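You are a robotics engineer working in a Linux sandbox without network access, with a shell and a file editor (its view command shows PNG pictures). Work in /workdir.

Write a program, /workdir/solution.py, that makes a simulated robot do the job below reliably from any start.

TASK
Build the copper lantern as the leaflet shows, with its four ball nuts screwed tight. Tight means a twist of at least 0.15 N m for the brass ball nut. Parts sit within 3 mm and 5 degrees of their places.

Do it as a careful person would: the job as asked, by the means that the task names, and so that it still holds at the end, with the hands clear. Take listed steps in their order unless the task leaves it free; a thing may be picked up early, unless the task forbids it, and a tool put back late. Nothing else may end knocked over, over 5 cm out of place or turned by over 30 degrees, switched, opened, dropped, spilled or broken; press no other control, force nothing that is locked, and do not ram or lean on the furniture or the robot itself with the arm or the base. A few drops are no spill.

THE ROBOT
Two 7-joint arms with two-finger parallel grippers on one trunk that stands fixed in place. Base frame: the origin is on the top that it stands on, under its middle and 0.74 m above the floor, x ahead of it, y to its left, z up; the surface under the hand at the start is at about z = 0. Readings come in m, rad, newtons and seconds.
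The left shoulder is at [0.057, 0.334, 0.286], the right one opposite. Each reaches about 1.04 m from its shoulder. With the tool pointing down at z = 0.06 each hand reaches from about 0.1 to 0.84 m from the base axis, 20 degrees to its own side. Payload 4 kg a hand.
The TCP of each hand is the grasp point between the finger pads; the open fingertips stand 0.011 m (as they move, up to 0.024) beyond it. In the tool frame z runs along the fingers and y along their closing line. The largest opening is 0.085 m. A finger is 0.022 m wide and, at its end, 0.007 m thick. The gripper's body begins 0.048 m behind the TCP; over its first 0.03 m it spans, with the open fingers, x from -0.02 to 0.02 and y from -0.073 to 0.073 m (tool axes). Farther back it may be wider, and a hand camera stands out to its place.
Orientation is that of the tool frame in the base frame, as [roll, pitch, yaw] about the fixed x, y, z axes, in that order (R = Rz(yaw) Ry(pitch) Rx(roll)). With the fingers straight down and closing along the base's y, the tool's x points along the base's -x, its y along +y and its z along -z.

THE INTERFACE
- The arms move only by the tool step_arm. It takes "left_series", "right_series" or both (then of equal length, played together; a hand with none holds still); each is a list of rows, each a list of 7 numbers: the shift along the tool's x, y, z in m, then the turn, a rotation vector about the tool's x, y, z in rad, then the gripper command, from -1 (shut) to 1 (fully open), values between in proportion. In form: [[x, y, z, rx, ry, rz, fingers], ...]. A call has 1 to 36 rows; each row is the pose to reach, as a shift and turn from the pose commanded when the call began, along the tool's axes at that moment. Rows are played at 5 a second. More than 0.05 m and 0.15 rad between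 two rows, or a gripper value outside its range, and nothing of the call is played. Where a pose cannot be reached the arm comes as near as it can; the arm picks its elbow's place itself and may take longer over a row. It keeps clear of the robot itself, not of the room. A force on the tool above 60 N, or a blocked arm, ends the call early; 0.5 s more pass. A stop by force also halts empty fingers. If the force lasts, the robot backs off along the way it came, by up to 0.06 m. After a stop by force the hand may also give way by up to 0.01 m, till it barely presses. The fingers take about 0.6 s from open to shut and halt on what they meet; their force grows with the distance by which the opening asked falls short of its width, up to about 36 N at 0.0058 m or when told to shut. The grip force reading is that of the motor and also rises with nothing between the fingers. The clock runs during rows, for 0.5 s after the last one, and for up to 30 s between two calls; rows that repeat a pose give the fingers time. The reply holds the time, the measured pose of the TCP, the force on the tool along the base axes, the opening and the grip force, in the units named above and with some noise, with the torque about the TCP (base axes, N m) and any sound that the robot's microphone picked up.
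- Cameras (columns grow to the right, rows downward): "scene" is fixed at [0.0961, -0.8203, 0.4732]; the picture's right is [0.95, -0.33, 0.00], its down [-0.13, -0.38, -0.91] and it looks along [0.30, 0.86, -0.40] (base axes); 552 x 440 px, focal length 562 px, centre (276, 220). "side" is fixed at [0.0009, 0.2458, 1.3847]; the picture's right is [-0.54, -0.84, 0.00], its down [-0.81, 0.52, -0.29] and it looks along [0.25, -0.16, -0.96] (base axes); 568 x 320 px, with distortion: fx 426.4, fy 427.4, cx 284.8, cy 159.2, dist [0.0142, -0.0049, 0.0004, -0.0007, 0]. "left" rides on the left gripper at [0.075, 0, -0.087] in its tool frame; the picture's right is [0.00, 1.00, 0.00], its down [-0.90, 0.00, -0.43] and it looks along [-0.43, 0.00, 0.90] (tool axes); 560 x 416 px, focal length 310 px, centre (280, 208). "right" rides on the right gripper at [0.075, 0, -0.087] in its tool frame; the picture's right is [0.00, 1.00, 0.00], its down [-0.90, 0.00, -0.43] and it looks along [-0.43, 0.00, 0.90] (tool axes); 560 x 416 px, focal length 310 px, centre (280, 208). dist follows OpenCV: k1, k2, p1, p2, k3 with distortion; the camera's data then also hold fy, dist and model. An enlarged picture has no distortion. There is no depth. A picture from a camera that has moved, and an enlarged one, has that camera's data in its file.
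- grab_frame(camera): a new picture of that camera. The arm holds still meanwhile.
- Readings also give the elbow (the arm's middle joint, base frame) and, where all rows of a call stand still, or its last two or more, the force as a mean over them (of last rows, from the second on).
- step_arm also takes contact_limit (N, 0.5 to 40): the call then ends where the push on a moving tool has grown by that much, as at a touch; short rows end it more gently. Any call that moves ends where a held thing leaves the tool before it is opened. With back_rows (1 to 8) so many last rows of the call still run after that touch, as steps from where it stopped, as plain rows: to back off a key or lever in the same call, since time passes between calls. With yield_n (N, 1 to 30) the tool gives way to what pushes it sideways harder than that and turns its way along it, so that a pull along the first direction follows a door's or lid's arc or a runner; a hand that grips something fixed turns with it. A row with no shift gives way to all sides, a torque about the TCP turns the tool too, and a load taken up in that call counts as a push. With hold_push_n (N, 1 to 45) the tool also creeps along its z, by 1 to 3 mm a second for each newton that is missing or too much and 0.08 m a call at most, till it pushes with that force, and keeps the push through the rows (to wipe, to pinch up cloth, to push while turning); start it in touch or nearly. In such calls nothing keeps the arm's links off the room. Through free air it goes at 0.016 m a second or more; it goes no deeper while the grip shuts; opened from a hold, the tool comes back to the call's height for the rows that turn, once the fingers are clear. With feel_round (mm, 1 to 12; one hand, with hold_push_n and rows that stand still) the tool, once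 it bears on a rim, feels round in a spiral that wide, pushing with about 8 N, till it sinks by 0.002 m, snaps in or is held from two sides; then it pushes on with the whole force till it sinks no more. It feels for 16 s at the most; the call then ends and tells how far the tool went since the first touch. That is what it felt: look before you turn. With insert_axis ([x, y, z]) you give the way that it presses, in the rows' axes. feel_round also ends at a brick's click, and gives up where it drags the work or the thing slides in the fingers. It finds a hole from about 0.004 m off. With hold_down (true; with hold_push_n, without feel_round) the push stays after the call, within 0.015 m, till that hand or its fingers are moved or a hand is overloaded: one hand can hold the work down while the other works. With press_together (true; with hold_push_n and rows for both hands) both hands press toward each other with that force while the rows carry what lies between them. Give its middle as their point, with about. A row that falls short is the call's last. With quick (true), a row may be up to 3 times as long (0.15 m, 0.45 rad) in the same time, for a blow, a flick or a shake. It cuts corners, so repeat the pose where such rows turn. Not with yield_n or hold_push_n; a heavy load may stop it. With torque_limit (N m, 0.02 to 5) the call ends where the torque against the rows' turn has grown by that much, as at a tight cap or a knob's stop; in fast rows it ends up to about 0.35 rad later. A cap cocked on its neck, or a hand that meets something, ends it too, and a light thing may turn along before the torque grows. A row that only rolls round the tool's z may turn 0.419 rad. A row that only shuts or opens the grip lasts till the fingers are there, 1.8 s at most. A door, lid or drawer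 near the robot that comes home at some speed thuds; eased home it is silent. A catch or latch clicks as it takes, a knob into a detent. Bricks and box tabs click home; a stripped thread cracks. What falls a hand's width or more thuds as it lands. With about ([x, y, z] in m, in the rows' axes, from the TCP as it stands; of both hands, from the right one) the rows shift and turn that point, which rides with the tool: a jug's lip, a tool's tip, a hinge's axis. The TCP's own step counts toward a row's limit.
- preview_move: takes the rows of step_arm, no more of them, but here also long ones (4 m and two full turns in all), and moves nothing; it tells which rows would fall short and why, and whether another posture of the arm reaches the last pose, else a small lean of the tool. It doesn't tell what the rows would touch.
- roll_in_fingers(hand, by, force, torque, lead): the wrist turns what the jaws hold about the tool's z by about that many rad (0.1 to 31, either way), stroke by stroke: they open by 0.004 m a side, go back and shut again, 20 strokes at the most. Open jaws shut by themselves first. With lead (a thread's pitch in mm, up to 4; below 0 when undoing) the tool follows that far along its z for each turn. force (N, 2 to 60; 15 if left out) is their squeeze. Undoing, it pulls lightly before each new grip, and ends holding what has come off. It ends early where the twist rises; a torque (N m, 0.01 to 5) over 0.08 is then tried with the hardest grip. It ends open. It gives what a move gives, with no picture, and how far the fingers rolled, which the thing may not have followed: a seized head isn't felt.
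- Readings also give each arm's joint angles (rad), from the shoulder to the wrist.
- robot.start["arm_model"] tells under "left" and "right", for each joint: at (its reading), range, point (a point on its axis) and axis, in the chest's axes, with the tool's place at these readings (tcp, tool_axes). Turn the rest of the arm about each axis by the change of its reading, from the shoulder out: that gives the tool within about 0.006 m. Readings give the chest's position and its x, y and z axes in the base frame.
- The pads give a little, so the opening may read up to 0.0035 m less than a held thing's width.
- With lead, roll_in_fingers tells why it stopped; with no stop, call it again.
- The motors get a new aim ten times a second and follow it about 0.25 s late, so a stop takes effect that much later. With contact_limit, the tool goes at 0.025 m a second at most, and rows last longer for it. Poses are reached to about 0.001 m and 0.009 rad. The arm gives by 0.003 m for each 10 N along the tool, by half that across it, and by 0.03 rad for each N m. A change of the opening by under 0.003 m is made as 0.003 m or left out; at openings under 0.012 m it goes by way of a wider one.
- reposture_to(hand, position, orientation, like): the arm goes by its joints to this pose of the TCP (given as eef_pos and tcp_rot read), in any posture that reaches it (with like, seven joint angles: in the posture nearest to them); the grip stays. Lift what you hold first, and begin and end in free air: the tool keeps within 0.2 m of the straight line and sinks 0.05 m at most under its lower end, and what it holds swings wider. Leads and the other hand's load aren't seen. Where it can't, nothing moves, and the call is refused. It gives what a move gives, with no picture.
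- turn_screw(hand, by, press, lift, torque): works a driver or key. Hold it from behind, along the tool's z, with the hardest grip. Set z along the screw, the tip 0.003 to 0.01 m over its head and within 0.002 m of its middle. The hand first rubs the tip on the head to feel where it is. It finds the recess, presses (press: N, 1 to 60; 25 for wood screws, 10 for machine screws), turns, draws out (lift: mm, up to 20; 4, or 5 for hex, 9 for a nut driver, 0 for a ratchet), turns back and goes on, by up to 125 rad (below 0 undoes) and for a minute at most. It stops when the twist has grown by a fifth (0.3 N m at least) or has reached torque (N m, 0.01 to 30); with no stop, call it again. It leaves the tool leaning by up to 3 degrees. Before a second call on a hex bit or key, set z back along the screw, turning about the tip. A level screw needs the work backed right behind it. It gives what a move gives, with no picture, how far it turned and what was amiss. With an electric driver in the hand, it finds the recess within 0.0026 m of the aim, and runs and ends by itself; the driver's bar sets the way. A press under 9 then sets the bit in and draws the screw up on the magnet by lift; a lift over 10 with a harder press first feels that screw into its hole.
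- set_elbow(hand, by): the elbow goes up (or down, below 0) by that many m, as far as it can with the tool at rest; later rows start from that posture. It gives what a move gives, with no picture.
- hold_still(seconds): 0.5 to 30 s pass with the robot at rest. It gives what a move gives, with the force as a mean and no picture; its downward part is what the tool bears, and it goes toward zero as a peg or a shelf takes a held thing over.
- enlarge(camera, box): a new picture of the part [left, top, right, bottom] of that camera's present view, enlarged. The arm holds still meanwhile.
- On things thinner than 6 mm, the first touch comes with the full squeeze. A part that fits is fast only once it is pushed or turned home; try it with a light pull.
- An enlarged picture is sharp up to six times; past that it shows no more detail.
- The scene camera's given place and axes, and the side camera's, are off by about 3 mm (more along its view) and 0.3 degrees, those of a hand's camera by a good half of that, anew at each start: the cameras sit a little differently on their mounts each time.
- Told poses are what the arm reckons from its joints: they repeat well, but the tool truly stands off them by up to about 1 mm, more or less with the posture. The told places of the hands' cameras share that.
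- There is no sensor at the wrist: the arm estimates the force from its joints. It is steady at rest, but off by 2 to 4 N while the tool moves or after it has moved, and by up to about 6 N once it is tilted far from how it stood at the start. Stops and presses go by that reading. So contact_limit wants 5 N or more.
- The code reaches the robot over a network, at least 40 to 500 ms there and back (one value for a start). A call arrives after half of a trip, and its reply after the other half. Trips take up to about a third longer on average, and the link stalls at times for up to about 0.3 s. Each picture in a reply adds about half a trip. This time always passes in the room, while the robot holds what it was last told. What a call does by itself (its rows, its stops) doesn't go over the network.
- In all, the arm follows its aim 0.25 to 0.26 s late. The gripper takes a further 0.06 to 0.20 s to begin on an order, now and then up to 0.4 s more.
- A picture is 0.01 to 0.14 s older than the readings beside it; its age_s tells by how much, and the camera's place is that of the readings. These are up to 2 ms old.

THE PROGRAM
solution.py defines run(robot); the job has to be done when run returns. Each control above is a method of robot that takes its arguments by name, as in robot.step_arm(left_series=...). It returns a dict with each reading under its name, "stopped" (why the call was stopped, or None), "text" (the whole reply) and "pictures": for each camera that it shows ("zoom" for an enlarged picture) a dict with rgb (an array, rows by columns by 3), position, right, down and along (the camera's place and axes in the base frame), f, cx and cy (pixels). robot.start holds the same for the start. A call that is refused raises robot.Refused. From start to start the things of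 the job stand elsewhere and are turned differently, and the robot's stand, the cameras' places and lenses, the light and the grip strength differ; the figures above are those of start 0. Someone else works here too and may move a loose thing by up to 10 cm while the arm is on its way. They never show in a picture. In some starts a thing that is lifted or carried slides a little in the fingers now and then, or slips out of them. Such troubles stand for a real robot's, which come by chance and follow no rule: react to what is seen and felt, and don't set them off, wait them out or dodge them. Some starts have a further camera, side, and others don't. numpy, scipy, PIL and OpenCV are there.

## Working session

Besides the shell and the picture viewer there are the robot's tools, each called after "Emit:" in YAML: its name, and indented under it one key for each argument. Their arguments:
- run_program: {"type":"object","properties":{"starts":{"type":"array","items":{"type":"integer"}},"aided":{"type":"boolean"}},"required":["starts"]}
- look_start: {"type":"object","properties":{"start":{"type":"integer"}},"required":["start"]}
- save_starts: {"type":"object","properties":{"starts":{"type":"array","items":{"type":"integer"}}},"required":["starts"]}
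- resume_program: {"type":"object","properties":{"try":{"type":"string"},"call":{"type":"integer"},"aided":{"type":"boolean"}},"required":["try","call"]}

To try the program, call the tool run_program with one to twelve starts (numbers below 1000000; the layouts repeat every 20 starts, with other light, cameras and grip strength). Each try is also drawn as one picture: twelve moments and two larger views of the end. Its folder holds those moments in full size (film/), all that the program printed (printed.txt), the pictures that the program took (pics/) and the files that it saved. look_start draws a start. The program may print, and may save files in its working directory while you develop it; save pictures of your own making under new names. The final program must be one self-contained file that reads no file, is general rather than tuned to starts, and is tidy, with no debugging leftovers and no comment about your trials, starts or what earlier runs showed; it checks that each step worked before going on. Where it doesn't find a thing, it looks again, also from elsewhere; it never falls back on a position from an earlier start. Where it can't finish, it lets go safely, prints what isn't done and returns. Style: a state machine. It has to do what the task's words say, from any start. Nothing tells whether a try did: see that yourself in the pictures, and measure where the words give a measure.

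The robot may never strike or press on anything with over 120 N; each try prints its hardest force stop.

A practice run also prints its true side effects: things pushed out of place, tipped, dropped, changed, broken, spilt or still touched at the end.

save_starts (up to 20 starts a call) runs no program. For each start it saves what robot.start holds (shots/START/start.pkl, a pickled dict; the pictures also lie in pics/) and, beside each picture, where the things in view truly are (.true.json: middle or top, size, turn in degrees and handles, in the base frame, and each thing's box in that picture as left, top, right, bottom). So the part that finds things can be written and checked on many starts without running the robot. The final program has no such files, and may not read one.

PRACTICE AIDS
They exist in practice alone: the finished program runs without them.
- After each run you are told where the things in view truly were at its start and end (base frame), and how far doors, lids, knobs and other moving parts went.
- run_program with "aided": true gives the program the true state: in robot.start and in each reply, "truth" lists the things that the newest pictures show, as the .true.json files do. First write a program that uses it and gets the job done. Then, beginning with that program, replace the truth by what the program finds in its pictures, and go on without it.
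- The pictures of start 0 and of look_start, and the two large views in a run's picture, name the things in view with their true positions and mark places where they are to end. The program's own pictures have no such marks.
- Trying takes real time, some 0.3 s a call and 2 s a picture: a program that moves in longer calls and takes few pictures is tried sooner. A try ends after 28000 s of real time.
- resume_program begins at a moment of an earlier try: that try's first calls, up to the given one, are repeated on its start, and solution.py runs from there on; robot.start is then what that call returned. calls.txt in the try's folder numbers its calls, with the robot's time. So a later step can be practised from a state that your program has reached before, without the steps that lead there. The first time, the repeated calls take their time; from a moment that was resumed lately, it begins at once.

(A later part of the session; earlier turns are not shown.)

```bash
cd /workdir; cat src/c_vision.py
```

```text
# ---------------------------------------------------------------- vision

def camera_pose(picture):
    axes = np.column_stack([picture[k] for k in ("right", "down", "along")])
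    return pose(picture["position"], Rotation.from_matrix(axes).as_rotvec())


class Lens:
    """One hand camera: its told mount, and the mounting error and colour cast found for it."""

    def __init__(self, picture, tool):
        self.mount = inv(tool) @ camera_pose(picture)
        self.f, self.size = picture["f"], np.array(picture["rgb"].shape[1::-1])
        self.error = np.eye(4)
        self.table_colours = []


class View:
    """One picture of a hand camera, with the hand's pose at that moment."""

    def __init__(self, picture, lens, tool, opening):
        self.lens, self.rgb, self.tool = lens, picture["rgb"], tool
        self.f, self.centre = picture["f"], np.array([picture["cx"], picture["cy"]]) - 0.5
        self.size = np.array(self.rgb.shape[1::-1])
        self.smooth = cv2.GaussianBlur(self.rgb.astype(np.float32), (0, 0), 0.8)
        self.fields = {}
        self.clear = np.zeros(self.rgb.shape[:2], np.uint8)
        self.clear[3:-3, 3:-3] = 1
        for solid in finger_solids(opening):
            corners = apply(inv(lens.mount @ lens.error), solid.corners)
            corners = corners[:, None] + np.array([(1, 1, 0), (1, -1, 0), (-1, 1, 0), (-1, -1, 0)]) * 2 * MM
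            outline = cv2.convexHull(self.pixels(corners).reshape(-1, 2).astype(np.int32))
            cv2.fillConvexPoly(self.clear, outline, 0)

    @property
    def camera(self):
        return self.tool @ self.lens.mount @ self.lens.error

    def pixels(self, seen):
        """Pixels of points that are given in the camera's frame."""
        return seen[..., :2] / np.maximum(seen[..., 2:], 0.01) * self.f + self.centre

    def project(self, points):
        return self.pixels(apply(inv(self.camera), points))

    def scale(self, point):
        """Pixels per metre at a point."""
        return self.f / max(apply(inv(self.camera), point)[2], 0.03)

    def sample(self, layer, pixels):
        index = np.clip((pixels + 0.5).astype(np.int32), 0, self.size - 1)
        return layer[index[..., 1], index[..., 0]]

    def shows(self, pixels):
        return self.sample(self.clear, pixels) > 0

    def tints(self):
        """Red, blue and lightness of each pixel, against the table's own."""
        red, green, blue = np.log(self.smooth + 4).transpose(2, 0, 1)
        tints = np.dstack([red - green, blue - green, green])
        greenish = (tints[..., 0] < 0.03) & (tints[..., 1] < 0) & (green > 4) & (self.clear > 0)
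        if greenish.mean() > 0.2:
            self.lens.table_colours.append(np.median(tints[greenish], axis=0))
        if not self.lens.table_colours:
            return tints - np.median(tints[self.clear > 0], axis=0)
        return tints - np.median(self.lens.table_colours, axis=0)

    def colour(self, name):
        if name not in self.fields:
            red, blue, light = self.tints.transpose(2, 0, 1)
            glint = (light > 0.4) & (red > 0.05) | (self.smooth[..., :2].min(axis=2) > 240)
            table = (np.abs(red) < 0.08) & (np.abs(blue) < 0.09) & (light > -1.2) & (light < 0.45)
            self.fields[name] = {
                "table": table,
                "any": ~table,
                "white": (light > 0.3) & (red < 0.2) & (blue > -0.07),
                "walnut": (red > 0.2) & (blue > -0.3) & (light < 0.4),
                "copper": (red > 0.3) | glint,
                "brass": (blue < -0.25) & (red < 0.5) | glint,
                "metal": (red > 0.3) | (blue < -0.3) | glint}[name]
        return self.fields[name]

    def edge_field(self, blur):
        """Edge direction as a complex number of twice its angle, spread over `blur` pixels."""
        blur = round(max(blur, 0.7) * 2) / 2
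        if blur not in self.fields:
            dx, dy = (cv2.Sobel(self.smooth, cv2.CV_32F, *d, scale=1 / 8) for d in ((1, 0), (0, 1)))
            power = (dx * dx + dy * dy).sum(axis=2)
            field = np.dstack([(dx * dx - dy * dy).sum(axis=2), 2 * (dx * dy).sum(axis=2)]) / (power + 30)[..., None]
            field = cv2.GaussianBlur(field, (0, 0), blur) * self.clear[..., None] * np.hypot(1, blur / 1.5)
            self.fields[blur] = field[..., 0] + 1j * field[..., 1]
        return self.fields[blur]

    def trace(self, edges, poses):
        """Pixels, unit normals and camera-frame points of model edges, for a stack of poses."""
        seen = inv(self.camera) @ poses
        points = edges[:, :3] @ seen[:, :3, :3].transpose(0, 2, 1) + seen[:, None, :3, 3]
        tangents = edges[:, 3:6] @ seen[:, :3, :3].transpose(0, 2, 1)
        rounded = edges[:, 6] != 0
        if rounded.any():
            centre, axis, radius = points[:, rounded], tangents[:, rounded], edges[rounded, 6:]
            across = centre - axis * (centre * axis).sum(axis=-1, keepdims=True)
            sine = np.minimum(np.abs(radius) / np.maximum(norm(across), 1e-6)[..., None], 1)
            points[:, rounded] += (radius * np.sqrt(1 - sine ** 2) * unit(np.cross(axis, centre))
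                                   - np.abs(radius) * sine * unit(across))
        along = unit(tangents[..., :2] * points[..., 2:] - points[..., :2] * tangents[..., 2:])
        return self.pixels(points), along[..., ::-1] * (1, -1), points

    def unhidden(self, points, bodies):
        """Which camera-frame points show; bodies are (solids, pose, margin)."""
        shown = self.shows(self.pixels(points))
        for solids, T, margin in bodies:
            to_body = inv(T) @ self.camera
            for solid in solids:
                shown[shown] = ~solid.hides(to_body[:3, 3], apply(to_body, points[shown]), margin)
        return shown

    def faint(self):
        """The change per pixel below which an edge is lost in the picture's grain."""
        return 1.0 + 2.5 * np.percentile(norm(np.diff(self.smooth[::4], axis=1)), 35)

    def nearest_edges(self, pixels, normals, reach):
        """Distance in pixels along each normal to the likeliest edge, and how clear that is (0 to 1)."""
        steps = np.arange(-np.ceil(reach) - 1.5, np.ceil(reach) + 1.6, 0.5)
        profiles = []
        for aside in (-1.5, 0, 1.5):
            at = (pixels + normals[:, ::-1] * (aside, -aside))[:, None] + normals[:, None] * steps[:, None]
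            profiles.append(cv2.remap(self.smooth, at.astype(np.float32), None, cv2.INTER_CUBIC,
                                      borderMode=cv2.BORDER_REPLICATE))
        profile, askew = sum(profiles) / 3, norm(profiles[2] - profiles[0])[:, 2:-2] / 3
        slope = norm(profile[:, 2:] - profile[:, :-2])
        before, here, after, steps = slope[:, :-2], slope[:, 1:-1], slope[:, 2:], steps[2:-2]
        power = ((here > before) & (here >= after)) * np.maximum(here ** 2 - 2 * askew ** 2, 0)
        clarity = power ** 2 / (power ** 2 + self.faint ** 4)
        best = np.arange(len(pixels)), (clarity * power ** 0.25 * np.exp(-(steps / reach) ** 2 * 1.5)).argmax(axis=1)
        bend = np.minimum(before[best] - 2 * here[best] + after[best], -1e-6)
        return steps[best[1]] + np.clip(0.25 * (before[best] - after[best]) / bend, -0.5, 0.5), clarity[best]


class Match:
    """A fitted pose, the share of its visible edges that the pictures confirm, and their number."""

    def __init__(self, T, share, count):
        self.T, self.share, self.count = pose(T[:3, 3], turn_of(T)), share, count


def own_body(shape, T):
    return shape.solids, T, -0.4 * MM


def visible_edges(view, shape, edges, T, others):
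    return edges[view.unhidden(view.trace(edges, T[None])[2][0], [own_body(shape, T)] + others)]


def edge_scores(view, edges, poses, blur):
    """How well a picture's edges bear out each pose."""
    field = view.edge_field(blur * view.scale(poses[len(poses) // 2, :3, 3]))
    scores = []
    for part in np.array_split(poses, len(poses) * len(edges) // 200000 + 1):
        pixels, normals, _ = view.trace(edges, part)
        shown = view.shows(pixels).mean(axis=1)
        agree = (view.sample(field, pixels) * (normals[..., 0] - 1j * normals[..., 1]) ** 2).real
        scores.append(agree.mean(axis=1) / np.maximum(shown, 0.6))
    return np.concatenate(scores)


def moved_about(pivot, moves, T):
    """T after each move (shift and turn, in the axes of the pivot)."""
    steps = np.tile(np.eye(4), (len(moves), 1, 1))
    steps[:, :3, :3] = Rotation.from_rotvec(moves[:, 3:]).as_matrix()
    steps[:, :3, 3] = moves[:, :3]
    return pivot @ steps @ (inv(pivot) @ T)


def fit(shape, start, views, doubt, others=(), pivot=None, first=None, reach=2 * MM, edges=None):
    """Pulls the model's edges onto the pictures' edges.

    `start` is the expected pose and `doubt` its uncertainty (three shifts, three turns) about
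    `pivot`. The search begins at the move `first` from there and looks `reach` far.
    """
    pivot = start if pivot is None else pivot
    edges = shape.edges if edges is None else edges
    move = np.zeros(6) if first is None else np.array(first, float)
    probes, doubt = np.vstack([np.zeros(6), np.eye(6) * 1e-5]), np.array(doubt, float)
    for turn, width in enumerate((reach, reach * 0.7, reach * 0.4, 0.6 * MM, 0.5 * MM, 0.5 * MM)):
        T = moved_about(pivot, move[None], start)[0]
        if turn in (0, 3):
            shown = [(view, visible_edges(view, shape, edges, T, list(others))) for view in views]
            shown = [(view, rows) for view, rows in shown if len(rows) > 5]
            if not shown:
                return Match(T, 0.0, 0)
        slopes, misses, noise, spread, found = [], [], [], [], []
        for view, rows in shown:
            pixels, normals, points = view.trace(rows, moved_about(pivot, move + probes, start))
            scale = view.f / np.maximum(points[0, :, 2], 0.03)
            miss, hit = view.nearest_edges(pixels[0], normals[0], max(width * np.median(scale), 2.0))
            slopes.append(((pixels[1:] - pixels[0]) * normals[0]).sum(axis=2).T / 1e-5)
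            misses.append(miss)
            found.append(hit)
            noise.append(0.3 + 0.1 * MM * scale)
            spread.append(np.maximum(0.4 * width * scale, noise[-1]))
        slopes, misses, noise, spread, found = map(np.concatenate, (slopes, misses, noise, spread, found))
        step = np.zeros(6)
        for _ in range(4):
            weights = found / (1 + ((misses - slopes @ step) / spread) ** 2) / noise ** 2 * min(1, 40 / len(misses))
            step = np.linalg.solve((slopes.T * weights) @ slopes + np.diag(doubt ** -2.0),
                                   (slopes.T * weights) @ misses - move / doubt ** 2)
        move += step
    confirmed = found * (np.abs(misses - slopes @ step) < 2.2 * noise)
    return Match(moved_about(pivot, move[None], start)[0], confirmed.mean(), len(confirmed))


def peaks(points, scores, spacing, count):
    """Indices of the best scores whose points lie at least `spacing` apart."""
    scores, chosen = scores.copy(), []
    while len(chosen) < count and len(scores) and scores.max() > -np.inf:
        chosen.append(scores.argmax())
        scores[norm(points - points[chosen[-1]]) < spacing] = -np.inf
    return chosen


def locate(shape, start, views, spans, doubt, others=(), pivot=None, step=1.0 * MM, edges=None):
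    """Searches a grid of moves within `spans` of a pose, and fits the most promising ones."""
    pivot = start if pivot is None else pivot
    edges = shape.edges if edges is None else edges
    lever = norm(apply(start, edges[:, :3]) - pivot[:3, 3]).max()
    steps = np.array([step] * 3 + [1.5 * step / lever] * 3)
    counts = np.round(np.array(spans) / steps).astype(int)
    grid = np.stack(np.meshgrid(*(np.arange(-n, n + 1) for n in counts)), axis=-1).reshape(-1, 6)
    poses, scores = moved_about(pivot, grid * steps, start), np.zeros(len(grid))
    for view in views:
        rows = visible_edges(view, shape, edges, start, list(others))
        if len(rows) > 5:
            scores += edge_scores(view, rows[::len(rows) // 120 + 1], poses, 0.6 * step) * len(rows)
    matches = [fit(shape, start, views, doubt, others, pivot, grid[k] * steps, 1.3 * step, edges)
               for k in peaks(grid, scores, 1.9, 4)]
    return max(matches, key=lambda m: m.share * np.sqrt(m.count))


def resting_doubt(shape):
    """Uncertainty of a thing that stands on something level."""
    return [0.02, 0.02, 0.5 * MM, 0.02 if shape is PANE else 0.002, 0.002, 0.3 if shape.period else 1e-6]


def best_two(values):
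    """Mean of the two best values over the views (rows)."""
    return np.sort(values, axis=0)[-2:].mean(axis=0)


def colour_share(view, shape, T, others=()):
    """Share of the shape's spots that have its colour; 0 where they don't show."""
    spots = apply(inv(view.camera) @ T, shape.spots)
    shown = view.unhidden(spots, list(others))
    if shown.mean() < 0.5:
        return 0.0
    return view.sample(view.colour(shape.colour), view.pixels(spots[shown])).mean()


def confirm(shape, poses, views, others=()):
    """Fits the shape at those poses where two views show its colour."""
    matches = []
    for T in poses:
        good = sorted((v for v in views if colour_share(v, shape, T, others) > 0.5), key=lambda v: apart(v.camera, T))
        if len(good) >= 2:
            matches.append(fit(shape, T, good[:3], resting_doubt(shape), others, reach=3 * MM))
    return matches


def distinct(matches, count):
    """The best matches that lie apart from each other, best first."""
    places = np.array([m.T[:3, 3] for m in matches])
    return [matches[k] for k in peaks(places, np.array([m.share for m in matches]), 0.02, count)]


def detect(shape, views, places, others=(), count=1):
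    """Looks for upright things of a shape with their feet at the given places; the best come first."""
    votes = []
    for view in views:
        pixels = view.project(places[:, None] + shape.spots)
        votes.append((view.sample(view.colour(shape.colour), pixels) & view.shows(pixels)).mean(axis=1))
    places = places[best_two(votes) > 0.7]
    yaws = np.arange(0, shape.period, 4.5 * MM / shape.radius) if shape.period else [0]
    poses = np.tile([upright(yaw=a) for a in yaws], (len(places), 1, 1, 1))
    poses[..., :3, 3] = places[:, None]
    scores = np.zeros((len(views), *poses.shape[:2]))
    for k, view in enumerate(views):
        near = view.shows(view.project(places + UP * shape.bold[0, 2]))
        if near.any():
            scores[k, near] = edge_scores(view, shape.bold, poses[near].reshape(-1, 4, 4), 1.5 * MM).reshape(
                -1, len(yaws))
    scores = best_two(scores)
    proposals = [poses[k, scores[k].argmax()] for k in peaks(places, scores.max(axis=1), 0.012, 3 * count + 5)]
    return distinct(confirm(shape, proposals, views, others), count + 3)


def coloured_places(shape, views, places, others):
    """The places at which two views show the shape's colour clear of the others, and hardly any the bare table."""
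    bare, coloured = np.zeros((2, len(places)))
    for view in views:
        pixels = view.project(places[:, None] + shape.spots)
        bare += (view.sample(view.colour("table"), pixels) & view.shows(pixels)).mean(axis=1)
    places, coloured = places[bare < 1.2], coloured[bare < 1.2]
    for view in views:
        spots = apply(inv(view.camera), places[:, None] + shape.spots)
        hits = view.sample(view.colour(shape.colour), view.pixels(spots))
        hits[hits] = view.unhidden(spots[hits], others)
        coloured += hits.mean(axis=1)
    return places[coloured > 1.3]


def shows_wick(view, T):
    """Whether there is a dark spot in the middle of a tea light's top."""
    spots = np.mgrid[-4:4:20j, -4:4:20j, 19:19:1j].reshape(3, -1).T * MM
    lightness = view.sample(view.smooth[..., 1], view.project(apply(T, spots)))
    return lightness.min() < 0.85 * np.median(lightness)


def examine(shape, guess, views, others):
    """Finds from close pictures in which posture a part lies near the guess, and its exact pose."""
    doubt, matches = [0.02, 0.02, 5 * MM, 0.1, 0.1, 0.3], []
    for posture in POSTURES[shape]:
        small = posture.radius < 0.04
        for yaw in np.arange(0, posture.period or 0.1, np.pi / 4 if small else np.pi):
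            spans = (6 * MM, 6 * MM, 4 * MM, 0, 0, (np.pi / 8 if small else 0.1) if posture.period else 0)
            matches.append((locate(posture, guess @ upright(yaw=yaw), views, spans, doubt, others, step=2 * MM), posture))
    rough, posture = max(matches, key=lambda pair: pair[0].share)
    best = max(rough, locate(posture, rough.T, views, (2 * MM, 2 * MM, 6 * MM, 0.15, 0.15, 0), doubt, others,
                             step=2 * MM), key=lambda match: match.share)
    T = best.T @ posture.part
    if shape is TEA_LIGHT and abs(T[2, 2]) > 0.8:
        over = pose(2 * shape.middle, (0, np.pi, 0))
        T = T if T[2, 2] > 0 else T @ over
        T = T if sum(shows_wick(view, T) for view in views) > len(views) / 2 else T @ over
    return Match(T, best.share, best.count)


def calibrate(lens, views, T):
    """Finds a camera's mounting error from views of the base under several headings."""
    marks = np.array([(x, y, z) for x, y in RODS for z in (25, 145)]) * MM
    for spans, doubt in (((6 * MM, 6 * MM, 0, 0, 0, 0.04), 0.02), ((0,) * 6, 0.01)):
        matches = [locate(BASE, T, [view], spans, [0.01, 0.01, 0.004, doubt, doubt, 0.1], step=1.5 * MM)
                   for view in views]
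        seen = [(view, view.project(apply(m.T, marks))) for view, m in zip(views, matches) if m.share > 0.5]
        if len(seen) < 3:
            raise Trouble("the base did not show well enough to check the camera")

        def misses(x):
            lens.error = pose(x[:3], x[3:6])
            points = apply(T @ pose(x[6:9], x[9:]), marks)
            sizes = [(view.project(points) - pixels).ravel() / view.scale(T[:3, 3]) for view, pixels in seen]
            return np.r_[np.concatenate(sizes) / (0.4 * MM), x[:3] / (2 * MM), x[3:6] / 0.004,
                         (x[8] + T[2, 3]) / (0.2 * MM), x[9:11] / 0.002]

        x = least_squares(misses, np.zeros(12), x_scale=1e-3, loss="soft_l1").x
        if np.median(np.abs(misses(x))) > 1.5:
            lens.error = np.eye(4)
            raise Trouble("the views of the base disagree")
        T = upright(*apply(T, x[6:9])[:2], 0, yaw_of(T) + x[11])
    return T
```

```bash
cd /workdir; cat src/d_arm.py src/e_world.py
```

```text
# ---------------------------------------------------------------- arms

UPPER_ARM, FOREARM, HAND_LENGTH = 0.4208, 0.3143, 0.31
WIDEST = 0.085
LONGEST_CALL = 36
SETTLING_ROWS = 4
PITCH = 1 * MM


def tool_pose(position, heading, lean=0.0):
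    """Fingers down, the camera standing out toward `heading`, the fingers leaning that way too."""
    return upright(*position, heading) @ pose(turn=(np.pi, 0, 0)) @ pose(turn=(0, lean, 0))


def heading_of(tool):
    return np.arctan2(tool[0, 1], -tool[1, 1])


def lean_of(tool):
    return np.arctan2(tool[2, 0], -tool[2, 2])


def blend(start, end, share):
    return shifted(start @ pose(turn=share * turn_of(inv(start) @ end)), share * (end - start)[:3, 3])


def straight(start, end, stride=0.04):
    """Poses along the straight way from one pose to another."""
    count = int(max(norm((end - start)[:3, 3]) / stride, norm(turn_of(inv(start) @ end)) / 0.12)) + 1
    return [blend(start, end, k / count) for k in range(1, count + 1)]


def nearest_on(path, T):
    """The pose on a path that lies nearest to T."""
    options = []
    for a, b in zip(path, path[1:]):
        way = b[:3, 3] - a[:3, 3]
        options.append(blend(a, b, np.clip((T - a)[:3, 3] @ way / max(way @ way, 1e-12), 0, 1)))
    return min(options, key=lambda option: mismatch(option, T))


def mismatch(A, B):
    """One length for how far two poses differ in place and turn."""
    return norm(A[:3, 3] - B[:3, 3]) + 0.1 * norm(turn_of(inv(A) @ B))


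class Arm:
    """One arm with its gripper and camera. `at` is the measured pose and `aim` the commanded one."""

    def __init__(self, robot, side):
        self.robot, self.side = robot, side
        self.sign = 1 if side == "left" else -1
        self.shoulder = np.array([0.057, 0.334 * self.sign, 0.286])
        self.read(robot.start)
        self.aim, self.asked = self.at, WIDEST
        self.lens = Lens(robot.start["pictures"][side], self.at)
        self.parking = tool_pose((0.33, 0.55 * self.sign, 0.38), -self.sign * (np.pi / 2 - 0.2))

    def read(self, reply):
        turn = Rotation.from_euler("xyz", reply[self.side + "_tcp_rot"]).as_rotvec()
        self.at = pose(reply[self.side + "_eef_pos"], turn)
        self.opening = reply[self.side + "_grip_width"]
        self.joints = np.array(reply[self.side + "_joint angles"])
        return reply

    # ------------------------------------------------------------ reach

    def posture(self, tool):
        """Joint angles for a pose with the elbow on top, and the span from shoulder to wrist."""
        wrist = tool[:3, 3] - HAND_LENGTH * tool[:3, 2] - self.shoulder
        azimuth, span = np.arctan2(wrist[1], wrist[0]), norm(wrist)
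        elbow = np.arccos(np.clip((span ** 2 - UPPER_ARM ** 2 - FOREARM ** 2) / (2 * UPPER_ARM * FOREARM), -1, 1))
        lift = np.arccos(wrist[2] / span) - np.arctan2(FOREARM * np.sin(elbow), UPPER_ARM + FOREARM * np.cos(elbow))
        hand = inv(upright(yaw=azimuth) @ pose(turn=(0, lift + elbow, 0))) @ tool
        swivel = wrap(np.arctan2(hand[1, 2], hand[0, 2]), np.pi)
        hand = upright(yaw=-swivel) @ hand
        bend, roll = np.arctan2(hand[0, 2], hand[2, 2]), np.arctan2(-hand[1, 0], -hand[1, 1])
        return np.array([-azimuth, lift, 0, elbow, swivel, bend, roll]) * ([self.sign, 1] * 4)[:7], span

    def strain(self, tool):
        """How near a pose comes to the arm's limits: 0 at ease, infinite out of reach."""
        joints, span = self.posture(tool)
        spare = np.array([(span - 0.252) / 0.03, (0.722 - span) / 0.04, (1.95 - abs(joints[5])) / 0.3,
                          (2.85 - abs(joints[6])) / 0.4, (1.3 - abs(joints[4])) / 0.8, (2.1 - abs(joints[0])) / 0.3])
        return np.inf if spare.min() < 0 else (np.maximum(1 - spare, 0) ** 2).sum()

    def way(self, start, end):
        """A path through free air that keeps off the shoulder and never winds the wrist past its stop."""
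        ends, rolls = [], []
        for tool in (start, end):
            rolls.append(inv(tool_pose(tool[:3, 3], heading_of(tool), lean_of(tool))) @ tool)
            x, y, _ = tool[:3, 3] - HAND_LENGTH * tool[:3, 2] - self.shoulder
            azimuth = np.arctan2(y, x)
            ends.append((np.hypot(x, y), azimuth, tool[2, 3], wrap(heading_of(tool) - azimuth), lean_of(tool)))
        first, last = np.array(ends)
        if start is self.aim:
            first[3] = wrap(first[3] + self.sign * self.joints[6]) - self.sign * self.joints[6]
        sweep, nearest = last[1] - first[1], min(first[0], last[0], 0.32)

        def between(share):
            radius, azimuth, z, twist, lean = first + (last - first) * share
            radius = max(radius * np.cos(sweep / 2) / max(np.cos((share - 0.5) * sweep), 1e-3), nearest)
            tool = tool_pose((0, 0, z), azimuth + twist, lean)
            tool[:2, 3] = self.shoulder[:2] + radius * np.array([np.cos(azimuth), np.sin(azimuth)])
            tool = tool @ blend(*rolls, share)
            return shifted(tool, HAND_LENGTH * tool[:3, 2] * (1, 1, 0))

        for count in itertools.count(2, 2):
            shares = np.linspace(0, 1, count + 1)[1:-1]
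            path = [between(s - np.sin(2 * np.pi * s) / (4 * np.pi)) for s in shares] + [end]
            steps = [inv(a) @ b for a, b in zip([start] + path, path)]
            if all(norm(D[:3, 3]) < 0.047 and norm(turn_of(D)) < 0.145 for D in steps) or count > 200:
                return path

    def round_about(self, point):
        """Four poses with the camera on all sides of a point, or as near to that as the arm gets."""
        way = point[:2] - self.shoulder[:2]
        x, y = self.shoulder[:2] + unit(way) * np.clip(norm(way), 0.2, 0.64)
        return [tool_pose((x, y, point[2]), np.arctan2(way[1], way[0]) + self.sign * twist)
                for twist in (-2.2, -0.75, 0.75, 2.2)]

    def can_follow(self, stations):
        """Asks the robot whether the arm gets through these poses, one after the other."""
        ways = [self.way(a, b) for a, b in zip([self.aim] + stations, stations)]
        path = [T for way in ways for T in way[::-(len(way) // (LONGEST_CALL // len(ways)) + 1)][::-1]]
        try:
            reply = self.robot.preview_move(**{self.side + "_series": self.rows(path)})
        except self.robot.Refused:
            return True
        return "every row is in reach" in reply["text"]

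    # ------------------------------------------------------------ moves

    def rows(self, path):
        steps = [inv(self.aim) @ T for T in path]
        return [[*D[:3, 3].tolist(), *turn_of(D).tolist(), 2 * self.asked / WIDEST - 1] for D in steps]

    def play(self, path, **options):
        """Follows a list of poses; returns why the arm stopped early, or None."""
        while path:
            rows = list(itertools.takewhile(lambda row: norm(row[3:6]) < 3, self.rows(path[:LONGEST_CALL])))
            played, path = [self.aim] + path[:len(rows)], path[len(rows):]
            reply = self.read(self.robot.step_arm(**{self.side + "_series": rows}, **options))
            self.aim = nearest_on(played, self.at) if reply["stopped"] else played[-1]
            if mismatch(self.aim, self.at) > 0.012:
                self.aim = self.at
                return reply["stopped"] or "the arm fell short"
            if reply["stopped"]:
                return reply["stopped"]
        return None

    def follow(self, path, **options):
        stop = self.play(path, **options)
        if stop:
            raise Trouble(f"{self.side} arm: {stop}")

    def settle_at(self, tool):
        """At rest in free air the tool follows its aim closely, so what remains is a slip in `aim`."""
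        slip = mismatch(self.aim, self.at)
        self.aim = blend(self.aim, self.at, 1 if slip > 2 * MM else 0.3)
        if slip > 2 * MM:
            self.follow(straight(self.aim, tool) + [tool] * SETTLING_ROWS)

    def swing(self, tool):
        """Goes through free air and comes to rest."""
        self.follow(self.way(self.aim, tool) + [tool] * SETTLING_ROWS)
        self.settle_at(tool)

    def slide(self, tool, stride=0.03):
        """Goes straight and comes to rest."""
        self.follow(straight(self.aim, tool, stride) + [tool] * SETTLING_ROWS)
        self.settle_at(tool)

    def nudge(self, by):
        self.follow([shifted(self.aim, by)] * SETTLING_ROWS)

    def feel(self, path, force):
        """Follows a path until the hand meets this force; returns whether it did."""
        stop = self.play(path + path[-1:] * SETTLING_ROWS, contact_limit=force)
        if stop and "as much as was asked" not in stop:
            raise Trouble(f"{self.side} arm: {stop}")
        return bool(stop)

    def rise_to(self, z):
        """Goes straight up, gently at first, and comes to rest."""
        rise = z - self.aim[2, 3]
        if rise > 2 * MM:
            eased, top = raised(self.aim, min(rise, 0.016)), raised(self.aim, rise)
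            self.follow(straight(self.aim, eased, 0.0045) + straight(eased, top, 0.025) + [top] * SETTLING_ROWS)
            self.settle_at(top)

    def grip(self, opening):
        self.asked = opening
        self.follow([self.aim] * 4)

    def roll(self, by, torque):
        """Turns a nut on; returns how far the fingers rolled and whether they met the torque."""
        reply = self.read(self.robot.roll_in_fingers(hand=self.side, by=by, force=20, torque=torque, lead=PITCH / MM))
        self.aim, self.asked = self.at, self.opening
        return reply["fingers rolled"], "the torque asked" in (reply["stopped"] or "")

    def park(self):
        """Goes out of the other arm's way, and puts the elbow back on top."""
        if mismatch(self.aim, self.parking) < 0.01:
            return
        self.swing(self.parking)
        if np.abs(self.joints - self.posture(self.parking)[0]).max() > 0.6:
            self.unwind()

    def unwind(self):
        self.read(self.robot.reposture_to(
            hand=self.side, position=self.parking[:3, 3].tolist(), like=self.posture(self.parking)[0].tolist(),
            orientation=Rotation.from_matrix(self.parking[:3, :3]).as_euler("xyz").tolist()))
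        self.read(self.robot.hold_still(seconds=1))
        self.aim = self.at

    def look(self, points=None, margin=0.01):
        """A picture of the hand camera, enlarged round some points if they are given."""
        whole = self.lens.size
        corner, size = np.zeros(2), whole
        if points is not None:
            seen = apply(inv(self.at @ self.lens.mount @ self.lens.error), points)
            depths = np.maximum(seen[:, 2:], 0.03)
            low = np.clip(((seen[:, :2] - margin) / depths).min(axis=0) * self.lens.f + whole / 2, 0, whole)
            high = np.clip(((seen[:, :2] + margin) / depths).max(axis=0) * self.lens.f + whole / 2, 0, whole)
            size = whole * np.clip(((high - low) / whole).max(), 1 / 5, 1)
            corner = np.clip((low + high - size) / 2, 0, whole - size)
        reply = self.robot.enlarge(camera=self.side, box=[round(v) for v in (*corner, *(corner + size))])
        return View(reply["pictures"]["zoom"], self.lens, self.at, max(self.opening, 7 * MM))


# ---------------------------------------------------------------- the leaflet

ALL_ROUND = np.arange(24) * np.pi / 12
LEANS = np.radians([0, 10, -10, 20, -20, 30, -30, 40, -40])
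CLEAR_HEIGHT = 0.175        # whatever travels keeps above this
THREAD = 6.5 * MM           # how far a nut runs down its rod
THREAD_TURN = 2 * np.pi * THREAD / PITCH


class Job:
    """One step of the leaflet: where its parts go and how they are handled (given in mm).

    `seats` are (x, y, z, yaw) on the base, and `entry` is how far above its seat a part can first
    touch. `grips` are (x, y, fingertip height, heading) on the part, across `width`. A round part
    that has toppled is taken at the height `waist` on its axis.
    """

    def __init__(self, shape, seats, entry, width, grips, waist=0.0, squeeze=0.0, may_lean=True):
        self.shape, self.entry, self.width, self.squeeze = shape, entry * MM, width * MM, squeeze * MM
        self.waist = UP * waist * MM
        self.seats = [upright(x * MM, y * MM, z * MM, yaw) for x, y, z, yaw in seats]
        self.grip_places, self.leans = grips, LEANS if may_lean else LEANS[:1]
        self.straddle, self.depth = self.width + 16 * MM, shape.height - grips[0][2] * MM
        self.turns = np.arange(0, 6.2, shape.period) if shape.period else ALL_ROUND

    def grips(self, lean):
        """Poses of the tool in the part's frame."""
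        pad, corner = 6 * MM, 11 * MM * abs(np.sin(lean))
        back = pose((0, 0, pad - fingertip_reach(self.width)))
        return [tool_pose((x * MM, y * MM, tip * MM + pad * np.cos(lean) + corner), heading, lean) @ back
                for x, y, tip, heading in self.grip_places]


def all_round(tip):
    return [(0, 0, tip, heading) for heading in ALL_ROUND]


LEAFLET = [
    Job(HOLDER, [(0, 0, 20, 0)], 5, 47.2, all_round(13), waist=31),
    Job(TEA_LIGHT, [(0, 0, 47.5, 0)], 9, 38, all_round(10.5), waist=9.3, squeeze=35, may_lean=False),
    Job(POST, [(x, y, 26, 0) for x, y in RODS], 119, 15, all_round(54), waist=56),
    Job(PANE, [(52 * np.sin(a), -52 * np.cos(a), 14, a) for a in QUARTERS], 11, 4.6,
        [(0, 0, 70, heading) for heading in (0, np.pi)]),
    Job(FRAME, [(0, 0, 126, 0)], 19, 29,
        [(51 * np.sin(a), -51 * np.cos(a), -6, a + flip) for a in QUARTERS for flip in (0, np.pi)]),
    Job(NUT, [(*RODS[k], 136, 0) for k in (0, 2, 1, 3)], 9, 25.4, all_round(2.5), waist=9.4, may_lean=False),
    Job(ROOF, [(0, 0, 129, 0)], 7, 18, all_round(50), waist=64),
]
JOBS = {job.shape: job for job in LEAFLET}


# ---------------------------------------------------------------- what is on the table

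TABLE_CORNER = np.array([-0.08, -0.8, 0.0])
TABLE_CELLS = np.mgrid[-0.08:0.70:0.003, -0.8:0.62:0.003].reshape(2, -1).T
VOXEL, VOXEL_COUNTS = 0.008, (98, 178, 38)
FOUND = 0.45                # least share of a thing's edges that pictures from afar have to bear out
CONFIRMED = 0.55            # the same for a single, close picture
RACKS = {POST: POST_RACK, PANE: PANE_RACK, FRAME: FRAME_REST}
SLOTS = {POST: [upright(-32 * MM, y * MM, POST.stored_at) for y in (-78, -26, 26, 78)],
         PANE: [upright(0, y * MM, PANE.stored_at) for y in (-71.7, -23.9, 23.9, 71.7)]}


class Thing:
    """A part or a rack. A fitted part has a `seat` on the base and the `plan` that brought it there."""

    def __init__(self, shape, T):
        self.shape, self.T = shape, T
        self.seat = self.plan = None
        self.checked = self.tight = self.astray = self.askew = False
        self.stagings = self.revisits = self.turned = self.stops = 0

    @property
    def corners(self):
        return apply(self.T, self.shape.corners)

    @property
    def toppled(self):
        return self.askew and tilt_of(self.T) > 0.5

    def gap(self, points):
        local = apply(inv(self.T), points)
        return np.min([solid.gap(local) for solid in self.shape.solids], axis=0)
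< truncated lines 317-438 >
...r t in self.things if t.shape not in JOBS or t.seat is not None or t.astray]
        for shape in (FRAME, ROOF, PANE, POST, HOLDER, TEA_LIGHT, NUT):
            missing = len(JOBS[shape].seats) - len(self.all_of(shape))
            if missing:
                self.find(shape, views, missing)
            if self.upset and shape.height < 2 * shape.radius:
                self.things = [t for t in self.things if t.shape is not shape or t.seat is not None or t.astray
                               or any(old.shape is shape and apart(old.T, t.T) < 4 * MM for old in before)]

    def find(self, shape, views, missing):
        """Adds the likeliest parts of a shape. A slot of their rack speaks for one, an earlier mistake against it."""
        others = self.bodies()
        matches = [m for m in detect(shape, views, self.places(shape), others, missing) if m.share > FOUND]
        if shape in SLOTS:
            if not self.all_of(RACKS[shape]):
                self.find_rack(shape, matches, views)
            slots = [rack.T @ slot for rack in self.all_of(RACKS[shape]) for slot in SLOTS[shape]]
            matches += [Match(m.T, m.share + 0.2, m.count) for m in confirm(shape, slots, views, others)
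                        if m.share > FOUND]
        for match in matches:
            match.share -= 0.1 * sum(t.shape is shape and apart(t.T, match.T) < 0.008 for t in self.mistaken)
        matches = [m for m in distinct(matches, missing) if m.share > FOUND + 0.08]
        self.things += [Thing(shape, m.T) for m in matches]
        if shape is FRAME and matches and not self.all_of(FRAME_REST):
            self.find_frame_rest(matches[0].T, views)

    def find_rack(self, shape, matches, views):
        """Adds the rack, which is sought under pairs of parts that stand as far apart as two of its slots."""
        rack, guesses = RACKS[shape], []
        for a, b in sorted(itertools.permutations(matches, 2), key=lambda pair: -pair[0].share - pair[1].share):
            x, y = (b.T - a.T)[:2, 3]
            guesses += [upright(*a.T[:2, 3], shape.stored_at, np.arctan2(-x, y)) @ inv(first)
                        for first, second in itertools.combinations(SLOTS[shape], 2)
                        if abs(apart(first, second) - np.hypot(x, y)) < 5 * MM]
        found = distinct([locate(rack, T, views, (3 * MM, 3 * MM, 0, 0, 0, 0.04), resting_doubt(rack), step=1.5 * MM)
                          for T in guesses[:12]], 1)
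        self.things += [Thing(rack, m.T) for m in found if m.share > FOUND]

    def find_frame_rest(self, T, views):
        """The frame lies on a bar that runs across its window one way or the other."""
        def bare(rest):
            spots = apply(rest, [(0, y * MM, 12 * MM) for y in (-28, -22, 22, 28)])
            return sum(view.sample(view.colour("table"), view.project(spots)).sum()
                       for view in views if view.shows(view.project(spots)).all())

        self.things.append(Thing(FRAME_REST, min((upright(*T[:2, 3], 0, yaw_of(T) + a) for a in QUARTERS[:2]),
                                                 key=bare)))

    def suspects(self, shape, views):
        """Where a part may lie in any posture, on the table or on something broad; the likeliest places first."""
        table = np.c_[TABLE_CELLS, np.zeros(len(TABLE_CELLS))]
        grounds = np.vstack([table] + [
            table[thing.covers(TABLE_CELLS, 0.01)] + UP * apply(thing.T, thing.shape.solids[0].corners)[:, 2].max()
            for thing in self.things if thing.shape.radius > 0.06])
        matches = [match for posture in POSTURES[shape] for match in detect(
            posture, views, coloured_places(posture, views, grounds, self.bodies()), self.bodies(), 2)]
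        for match in matches:
            match.share -= 0.2 * (room_at(self.first_room, match.T[None, :3, 3] + UP * VOXEL / 2) < 0)
            match.share -= 0.1 * sum(t.shape is shape and apart(t.T, match.T) < 0.012 for t in self.mistaken)
        return [match.T for match in distinct(matches, 3)]

    def map_room(self, views):
        """Whatever no camera saw through, down to the table or to a known thing, counts as taken.

        The tall things are leaflets, whose faces slope away from the robot.
        """
        centres = TABLE_CORNER + VOXEL * (np.indices(VOXEL_COUNTS).reshape(3, -1).T + 0.5)
        known = [solid.corners for solid in STAND] + [apply(thing.T, solid.corners)
                                                      for thing in self.things for solid in thing.shape.solids]
        free = np.zeros(len(centres), bool)
        for view in views:
            explained = view.colour("table").astype(np.uint8)
            for corners in known:
                if apply(inv(view.camera), corners)[:, 2].min() > 0.03:
                    cv2.fillConvexPoly(explained, cv2.convexHull(view.project(corners).astype(np.int32)), 1)
            explained = cv2.morphologyEx(explained, cv2.MORPH_CLOSE, np.ones((7, 7), np.uint8))
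            free |= view.sample(explained * view.clear, view.project(centres)) > 0
        taken = np.logical_and.accumulate(~free.reshape(VOXEL_COUNTS), axis=2)
        tall = taken[..., round(0.15 / VOXEL)]
        slopes = 3 + 2.1 * ndimage.distance_transform_edt(tall, sampling=(1, 10))
        taken[tall] &= np.arange(VOXEL_COUNTS[2]) < slopes[tall, None]
        self.room = VOXEL * (ndimage.distance_transform_edt(~taken) - ndimage.distance_transform_edt(taken) - 0.5)
        if self.first_room is None:
            self.first_room = self.room[..., :4].copy()

    # ------------------------------------------------------------ clearance

    def tightness(self, tool, opening, taken):
        """How crowded the hand is at a pose: 0 with room to spare, infinite where it would touch."""
        points = apply(tool, hand_skin(round(opening / MM)))
        low = points[points[:, 2] < 0.23]
        gaps = [np.inf if points[:, 2].min() > 1.5 * MM else 0]
        gaps += [solid.gap(points[::3]).min() - 0.008 for solid in STAND if solid.gap(tool[:3, 3]) < 0.3]
        for thing in self.things:
            near = low[norm(low[:, :2] - thing.T[:2, 3]) < thing.shape.radius + 0.02]
            near = near[near[:, 2] < thing.corners[:, 2].max() + 0.02]
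            gap = thing.gap(near).min(initial=1)
            gaps.append(gap + 0.012 if thing is taken and gap > 2 * MM else gap)
        if min(gaps) < 1.0 * MM:
            return np.inf
        return sum(map(crowding, gaps)) + 2 * crowding(max(room_at(self.room, points) - 0.01, -0.04))


# ---------------------------------------------------------------- planning

DETOUR = 5                  # the cost of setting a part down on the way


class Plan:
    """Which arm takes which part by which grip, and where it goes: a seat, or a spot on the table."""

    def __init__(self, cost, arm, thing, grip, goal, seat):
        self.cost, self.arm, self.thing, self.grip, self.goal, self.seat = cost, arm, thing, grip, goal, seat
        self.job, self.righting, self.origin = JOBS[thing.shape], thing.toppled, None


def overhead(foot, grip):
    """The tool's pose with the part straight above `foot`, at travelling height."""
    hanging = 8 * MM * (grip[2, 3] < 0.02) + 0.04 * min(tilt_of(foot), 1)
    return raised(foot, CLEAR_HEIGHT - foot[2, 3] + hanging) @ grip


def viewpoint(foot, grip):
    """Where the goal is looked at from; a part that is held off its middle is moved out of the view."""
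    aside = (foot @ grip)[:3, 1] * inv(grip)[1, 3]
    return shifted(overhead(foot, grip), 2.6 * aside)


def pad_spot(heights, leans):
    """Where on the pads to hold a point, (across, behind the tip), so that they clear the table in two leans."""
    across = np.arange(-7, 8)[:, None] * MM
    spare = heights - 2.5 * MM - 11 * MM * np.abs(np.sin(leans)) - across * np.sin(leans)
    depths = np.minimum((spare / np.maximum(np.cos(leans), 0.05)).min(axis=1), 12 * MM)
    best = np.minimum(depths, 11 * MM - np.abs(across[:, 0])).argmax()
    return across[best, 0], depths[best]


class Planner:
    """Weighs the ways of moving one of a job's parts."""

    def __init__(self, world, arms, job):
        self.world, self.arms, self.job, self.known = world, arms, job, {}

    def cost(self, arm, foot, grip, taken=None):
        """What speaks against this arm holding a part at `foot`."""
        tool = foot @ grip
        key = (tool.round(4) + 0.0).tobytes()
        if (arm, key) not in self.known:
            high = [overhead(foot, grip)] + ([] if taken else [viewpoint(foot, grip)])
            self.known[arm, key] = max(arm.strain(T) for T in [tool] + high)
            if self.job.shape is NUT and not taken:
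                self.known[arm, key] += abs(arm.posture(tool)[0][6])
        if self.known[arm, key] < np.inf and key not in self.known:
            self.known[key] = self.world.tightness(tool, self.job.straddle, taken)
        return self.known[arm, key] + self.known.get(key, 0)

    def plans(self, goals, lean, extra):
        """The best way to one of the goals, which are (pose, seat) pairs, for each good grip."""
        plans = []
        for arm, thing in itertools.product(self.arms, self.world.loose(self.job.shape) if goals else []):
            grips = [(0, grip) for grip in self.job.grips(lean)]
            if thing.shape is FRAME and self.world.upset:
                grips += [(DETOUR, raised(grip, 8.5 * MM)) for _, grip in grips]
            picks = sorted(((shallow + self.cost(arm, thing.T, grip, thing), grip) for shallow, grip in grips),
                           key=lambda pick: pick[0])
            for pick_cost, grip in picks[:8]:
                if pick_cost == np.inf:
                    break
                ways = [(self.cost(arm, T @ upright(yaw=turn), grip)
                         + 0.05 * abs(wrap(yaw_of(T) + turn - yaw_of(thing.T))), T @ upright(yaw=turn), seat)
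                        for T, seat in goals for turn in self.job.turns]
                cost, goal, seat = min(ways, key=lambda way: way[0])
                if cost < np.inf:
                    cost += pick_cost + extra + 2 * DETOUR * thing.stagings * (seat is None)
                    plans.append(Plan(cost, arm, thing, grip, goal, seat))
        return plans

    def free_spots(self, arms, radius):
        """Roomy places on the table from which one of the arms takes a part with ease, best first."""
        cells = np.mgrid[0.12:0.56:0.02, -0.44:0.45:0.02].reshape(2, -1).T
        points = np.c_[cells, np.full(len(cells), 0.004)]
        others = [thing.gap(points) for thing in self.world.things] + [solid.gap(points) for solid in STAND]
        room = np.min(others + [[room_at(self.world.room, point[None]) for point in points]], axis=0)
        scores = np.minimum(room - radius, 0.06) - 0.05 * norm(cells - self.world.base.T[:2, 3])
        easy = np.any([np.abs(norm(cells - arm.shoulder[:2]) - 0.46) < 0.16 for arm in arms], axis=0)
        scores[~easy | (room < radius + 0.015)] = -np.inf
        return [upright(*cells[k]) for k in peaks(cells, scores, 0.05, 12)]

    def staging_goals(self):
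        """Spots where a part can be set down, to be taken from there straight to its seat."""
        seats = [self.world.base.T @ seat @ upright(yaw=turn)
                 for seat in self.world.free_seats(self.job) for turn in self.job.turns]
        fitters = [arm for arm in self.arms
                   if any(self.cost(arm, T, grip) < 6 for T in seats for grip in self.job.grips(0)[:8])]
        return [(T, None) for T in self.free_spots(fitters, self.job.shape.radius)] if fitters else []

    def tumbles(self, thing):
        """Yields (cost, grip, pose on the table) for the ways to turn a toppled part about the line of the grip.

        It is stood up, or laid from its head onto its side, or merely moved to where there is more room.
        """
        job, tilt = self.job, tilt_of(thing.T)
        waist, slack = apply(thing.T, job.waist), 0 if thing.shape is POST else 0.25
        steps = [(0, tilt - slack), (DETOUR, tilt - slack - np.pi / 2), (4 * DETOUR, 0)]
        for yaw in ALL_ROUND[::2] if tilt > 3 else [np.arctan2(thing.T[1, 2], thing.T[0, 2])]:
            for cost, step in (pair for pair in steps if 0.3 < pair[1] < 1.9 or pair[1] == 0):
                turned = pose(turn=(0, -step, 0)) @ inv(upright(*waist, yaw)) @ thing.T
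                turned = raised(turned, -apply(turned, job.shape.corners)[:, 2].min())
                heights = np.array([waist[2] - max(thing.corners[:, 2].min(), 0), apply(turned, job.waist)[2]])
                for side, lean in itertools.product((1, -1), np.radians(np.arange(-60, 61, 7.5))):
                    leans = np.array([lean, lean + side * step])
                    across, depth = pad_spot(heights, leans)
                    if depth > 2 * MM and np.abs(leans).max() < 1.45:
                        tool = tool_pose(waist, yaw + (side < 0) * np.pi, lean)
                        grip = inv(thing.T) @ tool @ pose((-across, 0, depth - fingertip_reach(job.width)))
                        yield cost + leans @ leans + 6 * MM / depth, grip, turned

    def rightings(self, thing):
        """The plans for a toppled part, by cost."""
        tumbles, plans = list(self.tumbles(thing)), []
        spots = self.free_spots(self.arms, max(thing.shape.radius, thing.shape.height / 2))[:6]
        for arm in self.arms:
            picks = sorted(((cost + self.cost(arm, thing.T, grip, thing), grip, turned) for cost, grip, turned in tumbles),
                           key=lambda pick: pick[0])
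            for pick_cost, grip, turned in picks[:10]:
                goals = [spot @ upright(yaw=yaw) @ turned for spot in spots for yaw in ALL_ROUND[::2]]
                for goal in sorted(goals, key=lambda goal: arm.strain(goal @ grip))[:20]:
                    plans.append(Plan(pick_cost + self.cost(arm, goal, grip), arm, thing, grip, goal, None))
        return sorted((plan for plan in plans if plan.cost < np.inf), key=lambda plan: plan.cost)

    def best_first(self):
        """Yields the plans by cost; leaning grips and detours are only worked out when they are needed."""
        first = self.world.loose(self.job.shape)[0]
        if first.toppled:
            yield from self.rightings(first)
            return
        goals = {False: [(self.world.base.T @ seat, seat) for seat in self.world.free_seats(self.job)]}
        kinds = [(4 * abs(lean), lean, False) for lean in self.job.leans]
        if self.job.shape not in (PANE, FRAME):
            kinds += [(4 * abs(lean) + DETOUR, lean, True) for lean in LEANS]
        plans = []
        for least, lean, staged in sorted(kinds):
            while plans and plans[0].cost < least + 1.5:
                yield plans.pop(0)
            if staged not in goals:
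                goals[staged] = self.staging_goals()
            plans = sorted(plans + self.plans(goals[staged], lean, least), key=lambda plan: plan.cost)
        yield from plans
```

```bash
cd /workdir; sed -n 82,212p src/e_world.py
```

```text
    def gap(self, points):
        local = apply(inv(self.T), points)
        return np.min([solid.gap(local) for solid in self.shape.solids], axis=0)

    def covers(self, cells, margin):
        """Which cells of the table lie within a margin of its outline, seen from above."""
        outline = ConvexHull(self.corners[:, :2]).equations
        return (cells @ outline[:, :2].T + outline[:, 2]).max(axis=1) < margin


def room_at(room, points):
    """The least distance of the points from what a map of the room counts as taken."""
    index = ((points - TABLE_CORNER) / VOXEL).astype(int)
    index = index[((index >= 0) & (index < room.shape)).all(axis=1)]
    return room[tuple(index.T)].min(initial=1)


def crowding(gap):
    return (max(0.016 - gap, 0) / 0.01) ** 2


class World:
    """The things found so far, and the room that unknown things may take up."""

    def __init__(self):
        self.base, self.things, self.mistaken = None, [], []
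        self.room = self.first_room = None
        self.upset = False          # whether anything has fallen so far

    def all_of(self, shape):
        return [thing for thing in self.things if thing.shape is shape]

    def loose(self, shape):
        """The parts that may be taken next; one that lies askew on the lantern comes before all others."""
        things = [thing for thing in self.all_of(shape) if thing.seat is None]
        return [thing for thing in things if thing.astray] or things

    def fitted(self, shape=None):
        return [thing for thing in self.things if thing.seat is not None and shape in (None, thing.shape)]

    def free_seats(self, job):
        return [seat for seat in job.seats if all(apart(seat, thing.seat) > 0.01 for thing in self.fitted(job.shape))]

    def next_job(self):
        return next((job for job in LEAFLET if self.free_seats(job)), None)

    def lose(self, thing):
        """Forgets a part that may have ended up anywhere, and any way up."""
        self.things = [other for other in self.things if other is not thing]
        self.upset = True

    def bodies(self, but=()):
        return [(thing.shape.solids, thing.T, 0.7 * MM) for thing in self.things if thing not in but]

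    def move_base(self, T):
        self.base.T = T
        for thing in self.fitted():
            thing.T = T @ thing.seat

    def lantern(self):
        """The base with all that is fitted, as one shape. Panes have play, so they only hide."""
        edges, solids = [BASE.edges], list(BASE.solids)
        for thing in self.fitted():
            rows = thing.shape.edges if thing.shape is FRAME else thing.shape.edges[::2]
            solids += [Solid(apply(thing.seat, solid.corners) / MM) for solid in thing.shape.solids]
            if thing.checked and thing.shape is not PANE:
                edges.append(placed(rows, thing.seat))
        edges = np.vstack(edges)
        bold = np.arange(len(edges)) % (len(edges) // 150) == 0
        return Shape("lantern", [edges[bold]], [edges[~bold]], solids, BASE.period, "any", round_spots(62, 25, 8))

    def match_seated(self, thing, view):
        """Looks for a fitted part at its seat, where a pane may lean in its groove."""
        spans = (2 * MM, 2 * MM, 0, 0, 0, 0)
        doubt = [2 * MM, 2 * MM, 0.7 * MM, 0.01, 0.01, 0.05 if thing.shape.period else 1e-6]
        if thing.shape is PANE:
            spans, doubt = (1 * MM, 0, 0, 0.06, 0, 0), [1 * MM, 0.7 * MM, 0.5 * MM, 0.05, 0.005, 0.01]
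        return locate(thing.shape, level(self.base.T) @ thing.seat, [view], spans, doubt, self.bodies(but=[thing]))

    # ------------------------------------------------------------ taking stock

    def places(self, shape):
        """Where a part of this shape could stand: on the free table, or on its own rack."""
        cells, heights = TABLE_CELLS, np.zeros(len(TABLE_CELLS))
        for thing in self.things:
            if thing.shape is POST_RACK and shape in (NUT, POST) or thing.shape is PANE_RACK and shape is PANE:
                heights[thing.covers(cells, 0)] = shape.stored_at
            elif thing.shape is FRAME_REST and shape is FRAME:
                heights[thing.covers(cells, 0.02)] = shape.stored_at
            else:
                heights[thing.covers(cells, 0.005)] = np.nan
        if shape in RACKS and not self.all_of(RACKS[shape]):
            heights += shape.stored_at
        return np.c_[cells, heights][~np.isnan(heights)]

    def find_base(self, views):
        """The cameras are not calibrated yet and may disagree, so one view that bears the base out will do."""
        for match in detect(BASE, views, np.c_[TABLE_CELLS, np.zeros(len(TABLE_CELLS))]):
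            singles = (fit(BASE, match.T, [view], resting_doubt(BASE), reach=3 * MM) for view in views)
            if any(single.share > CONFIRMED and single.count > 200 for single in singles):
                self.base = Thing(BASE, match.T)
                self.things = [self.base]
                return
        raise Trouble("the lantern base was not found")

    def find_lantern(self, views):
        """Finds the base again, with whatever it carries by now."""
        lantern, before = self.lantern(), grounded(self.base.T)
        cells = TABLE_CELLS[norm(TABLE_CELLS - before[:2, 3]) < 0.15]
        found = detect(lantern, views, np.c_[cells, np.zeros(len(cells))])[:1]
        starts = [before] + [m.T @ upright(yaw=a) for m in found for a in QUARTERS]
        nearest = sorted(views, key=lambda view: apart(view.camera, starts[-1]))[:4]
        best = max((fit(lantern, T, nearest, resting_doubt(BASE)) for T in starts),
                   key=lambda m: m.share - 0.02 * abs(wrap(yaw_of(m.T) - yaw_of(before))))
        if best.share < FOUND:
            raise Trouble("the lantern was not found")
        self.move_base(best.T)

    def find_parts(self, views):
        """Forgets the loose parts and finds them anew.

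        From afar a squat part looks much the same any way up, so after a fall it only counts where it stood before.
        """
        before = [t for t in self.things if not t.askew]
        self.things = [t for t in self.things if t.shape not in JOBS or t.seat is not None or t.astray]
        for shape in (FRAME, ROOF, PANE, POST, HOLDER, TEA_LIGHT, NUT):
            missing = len(JOBS[shape].seats) - len(self.all_of(shape))
            if missing:
                self.find(shape, views, missing)
            if self.upset and shape.height < 2 * shape.radius:
```

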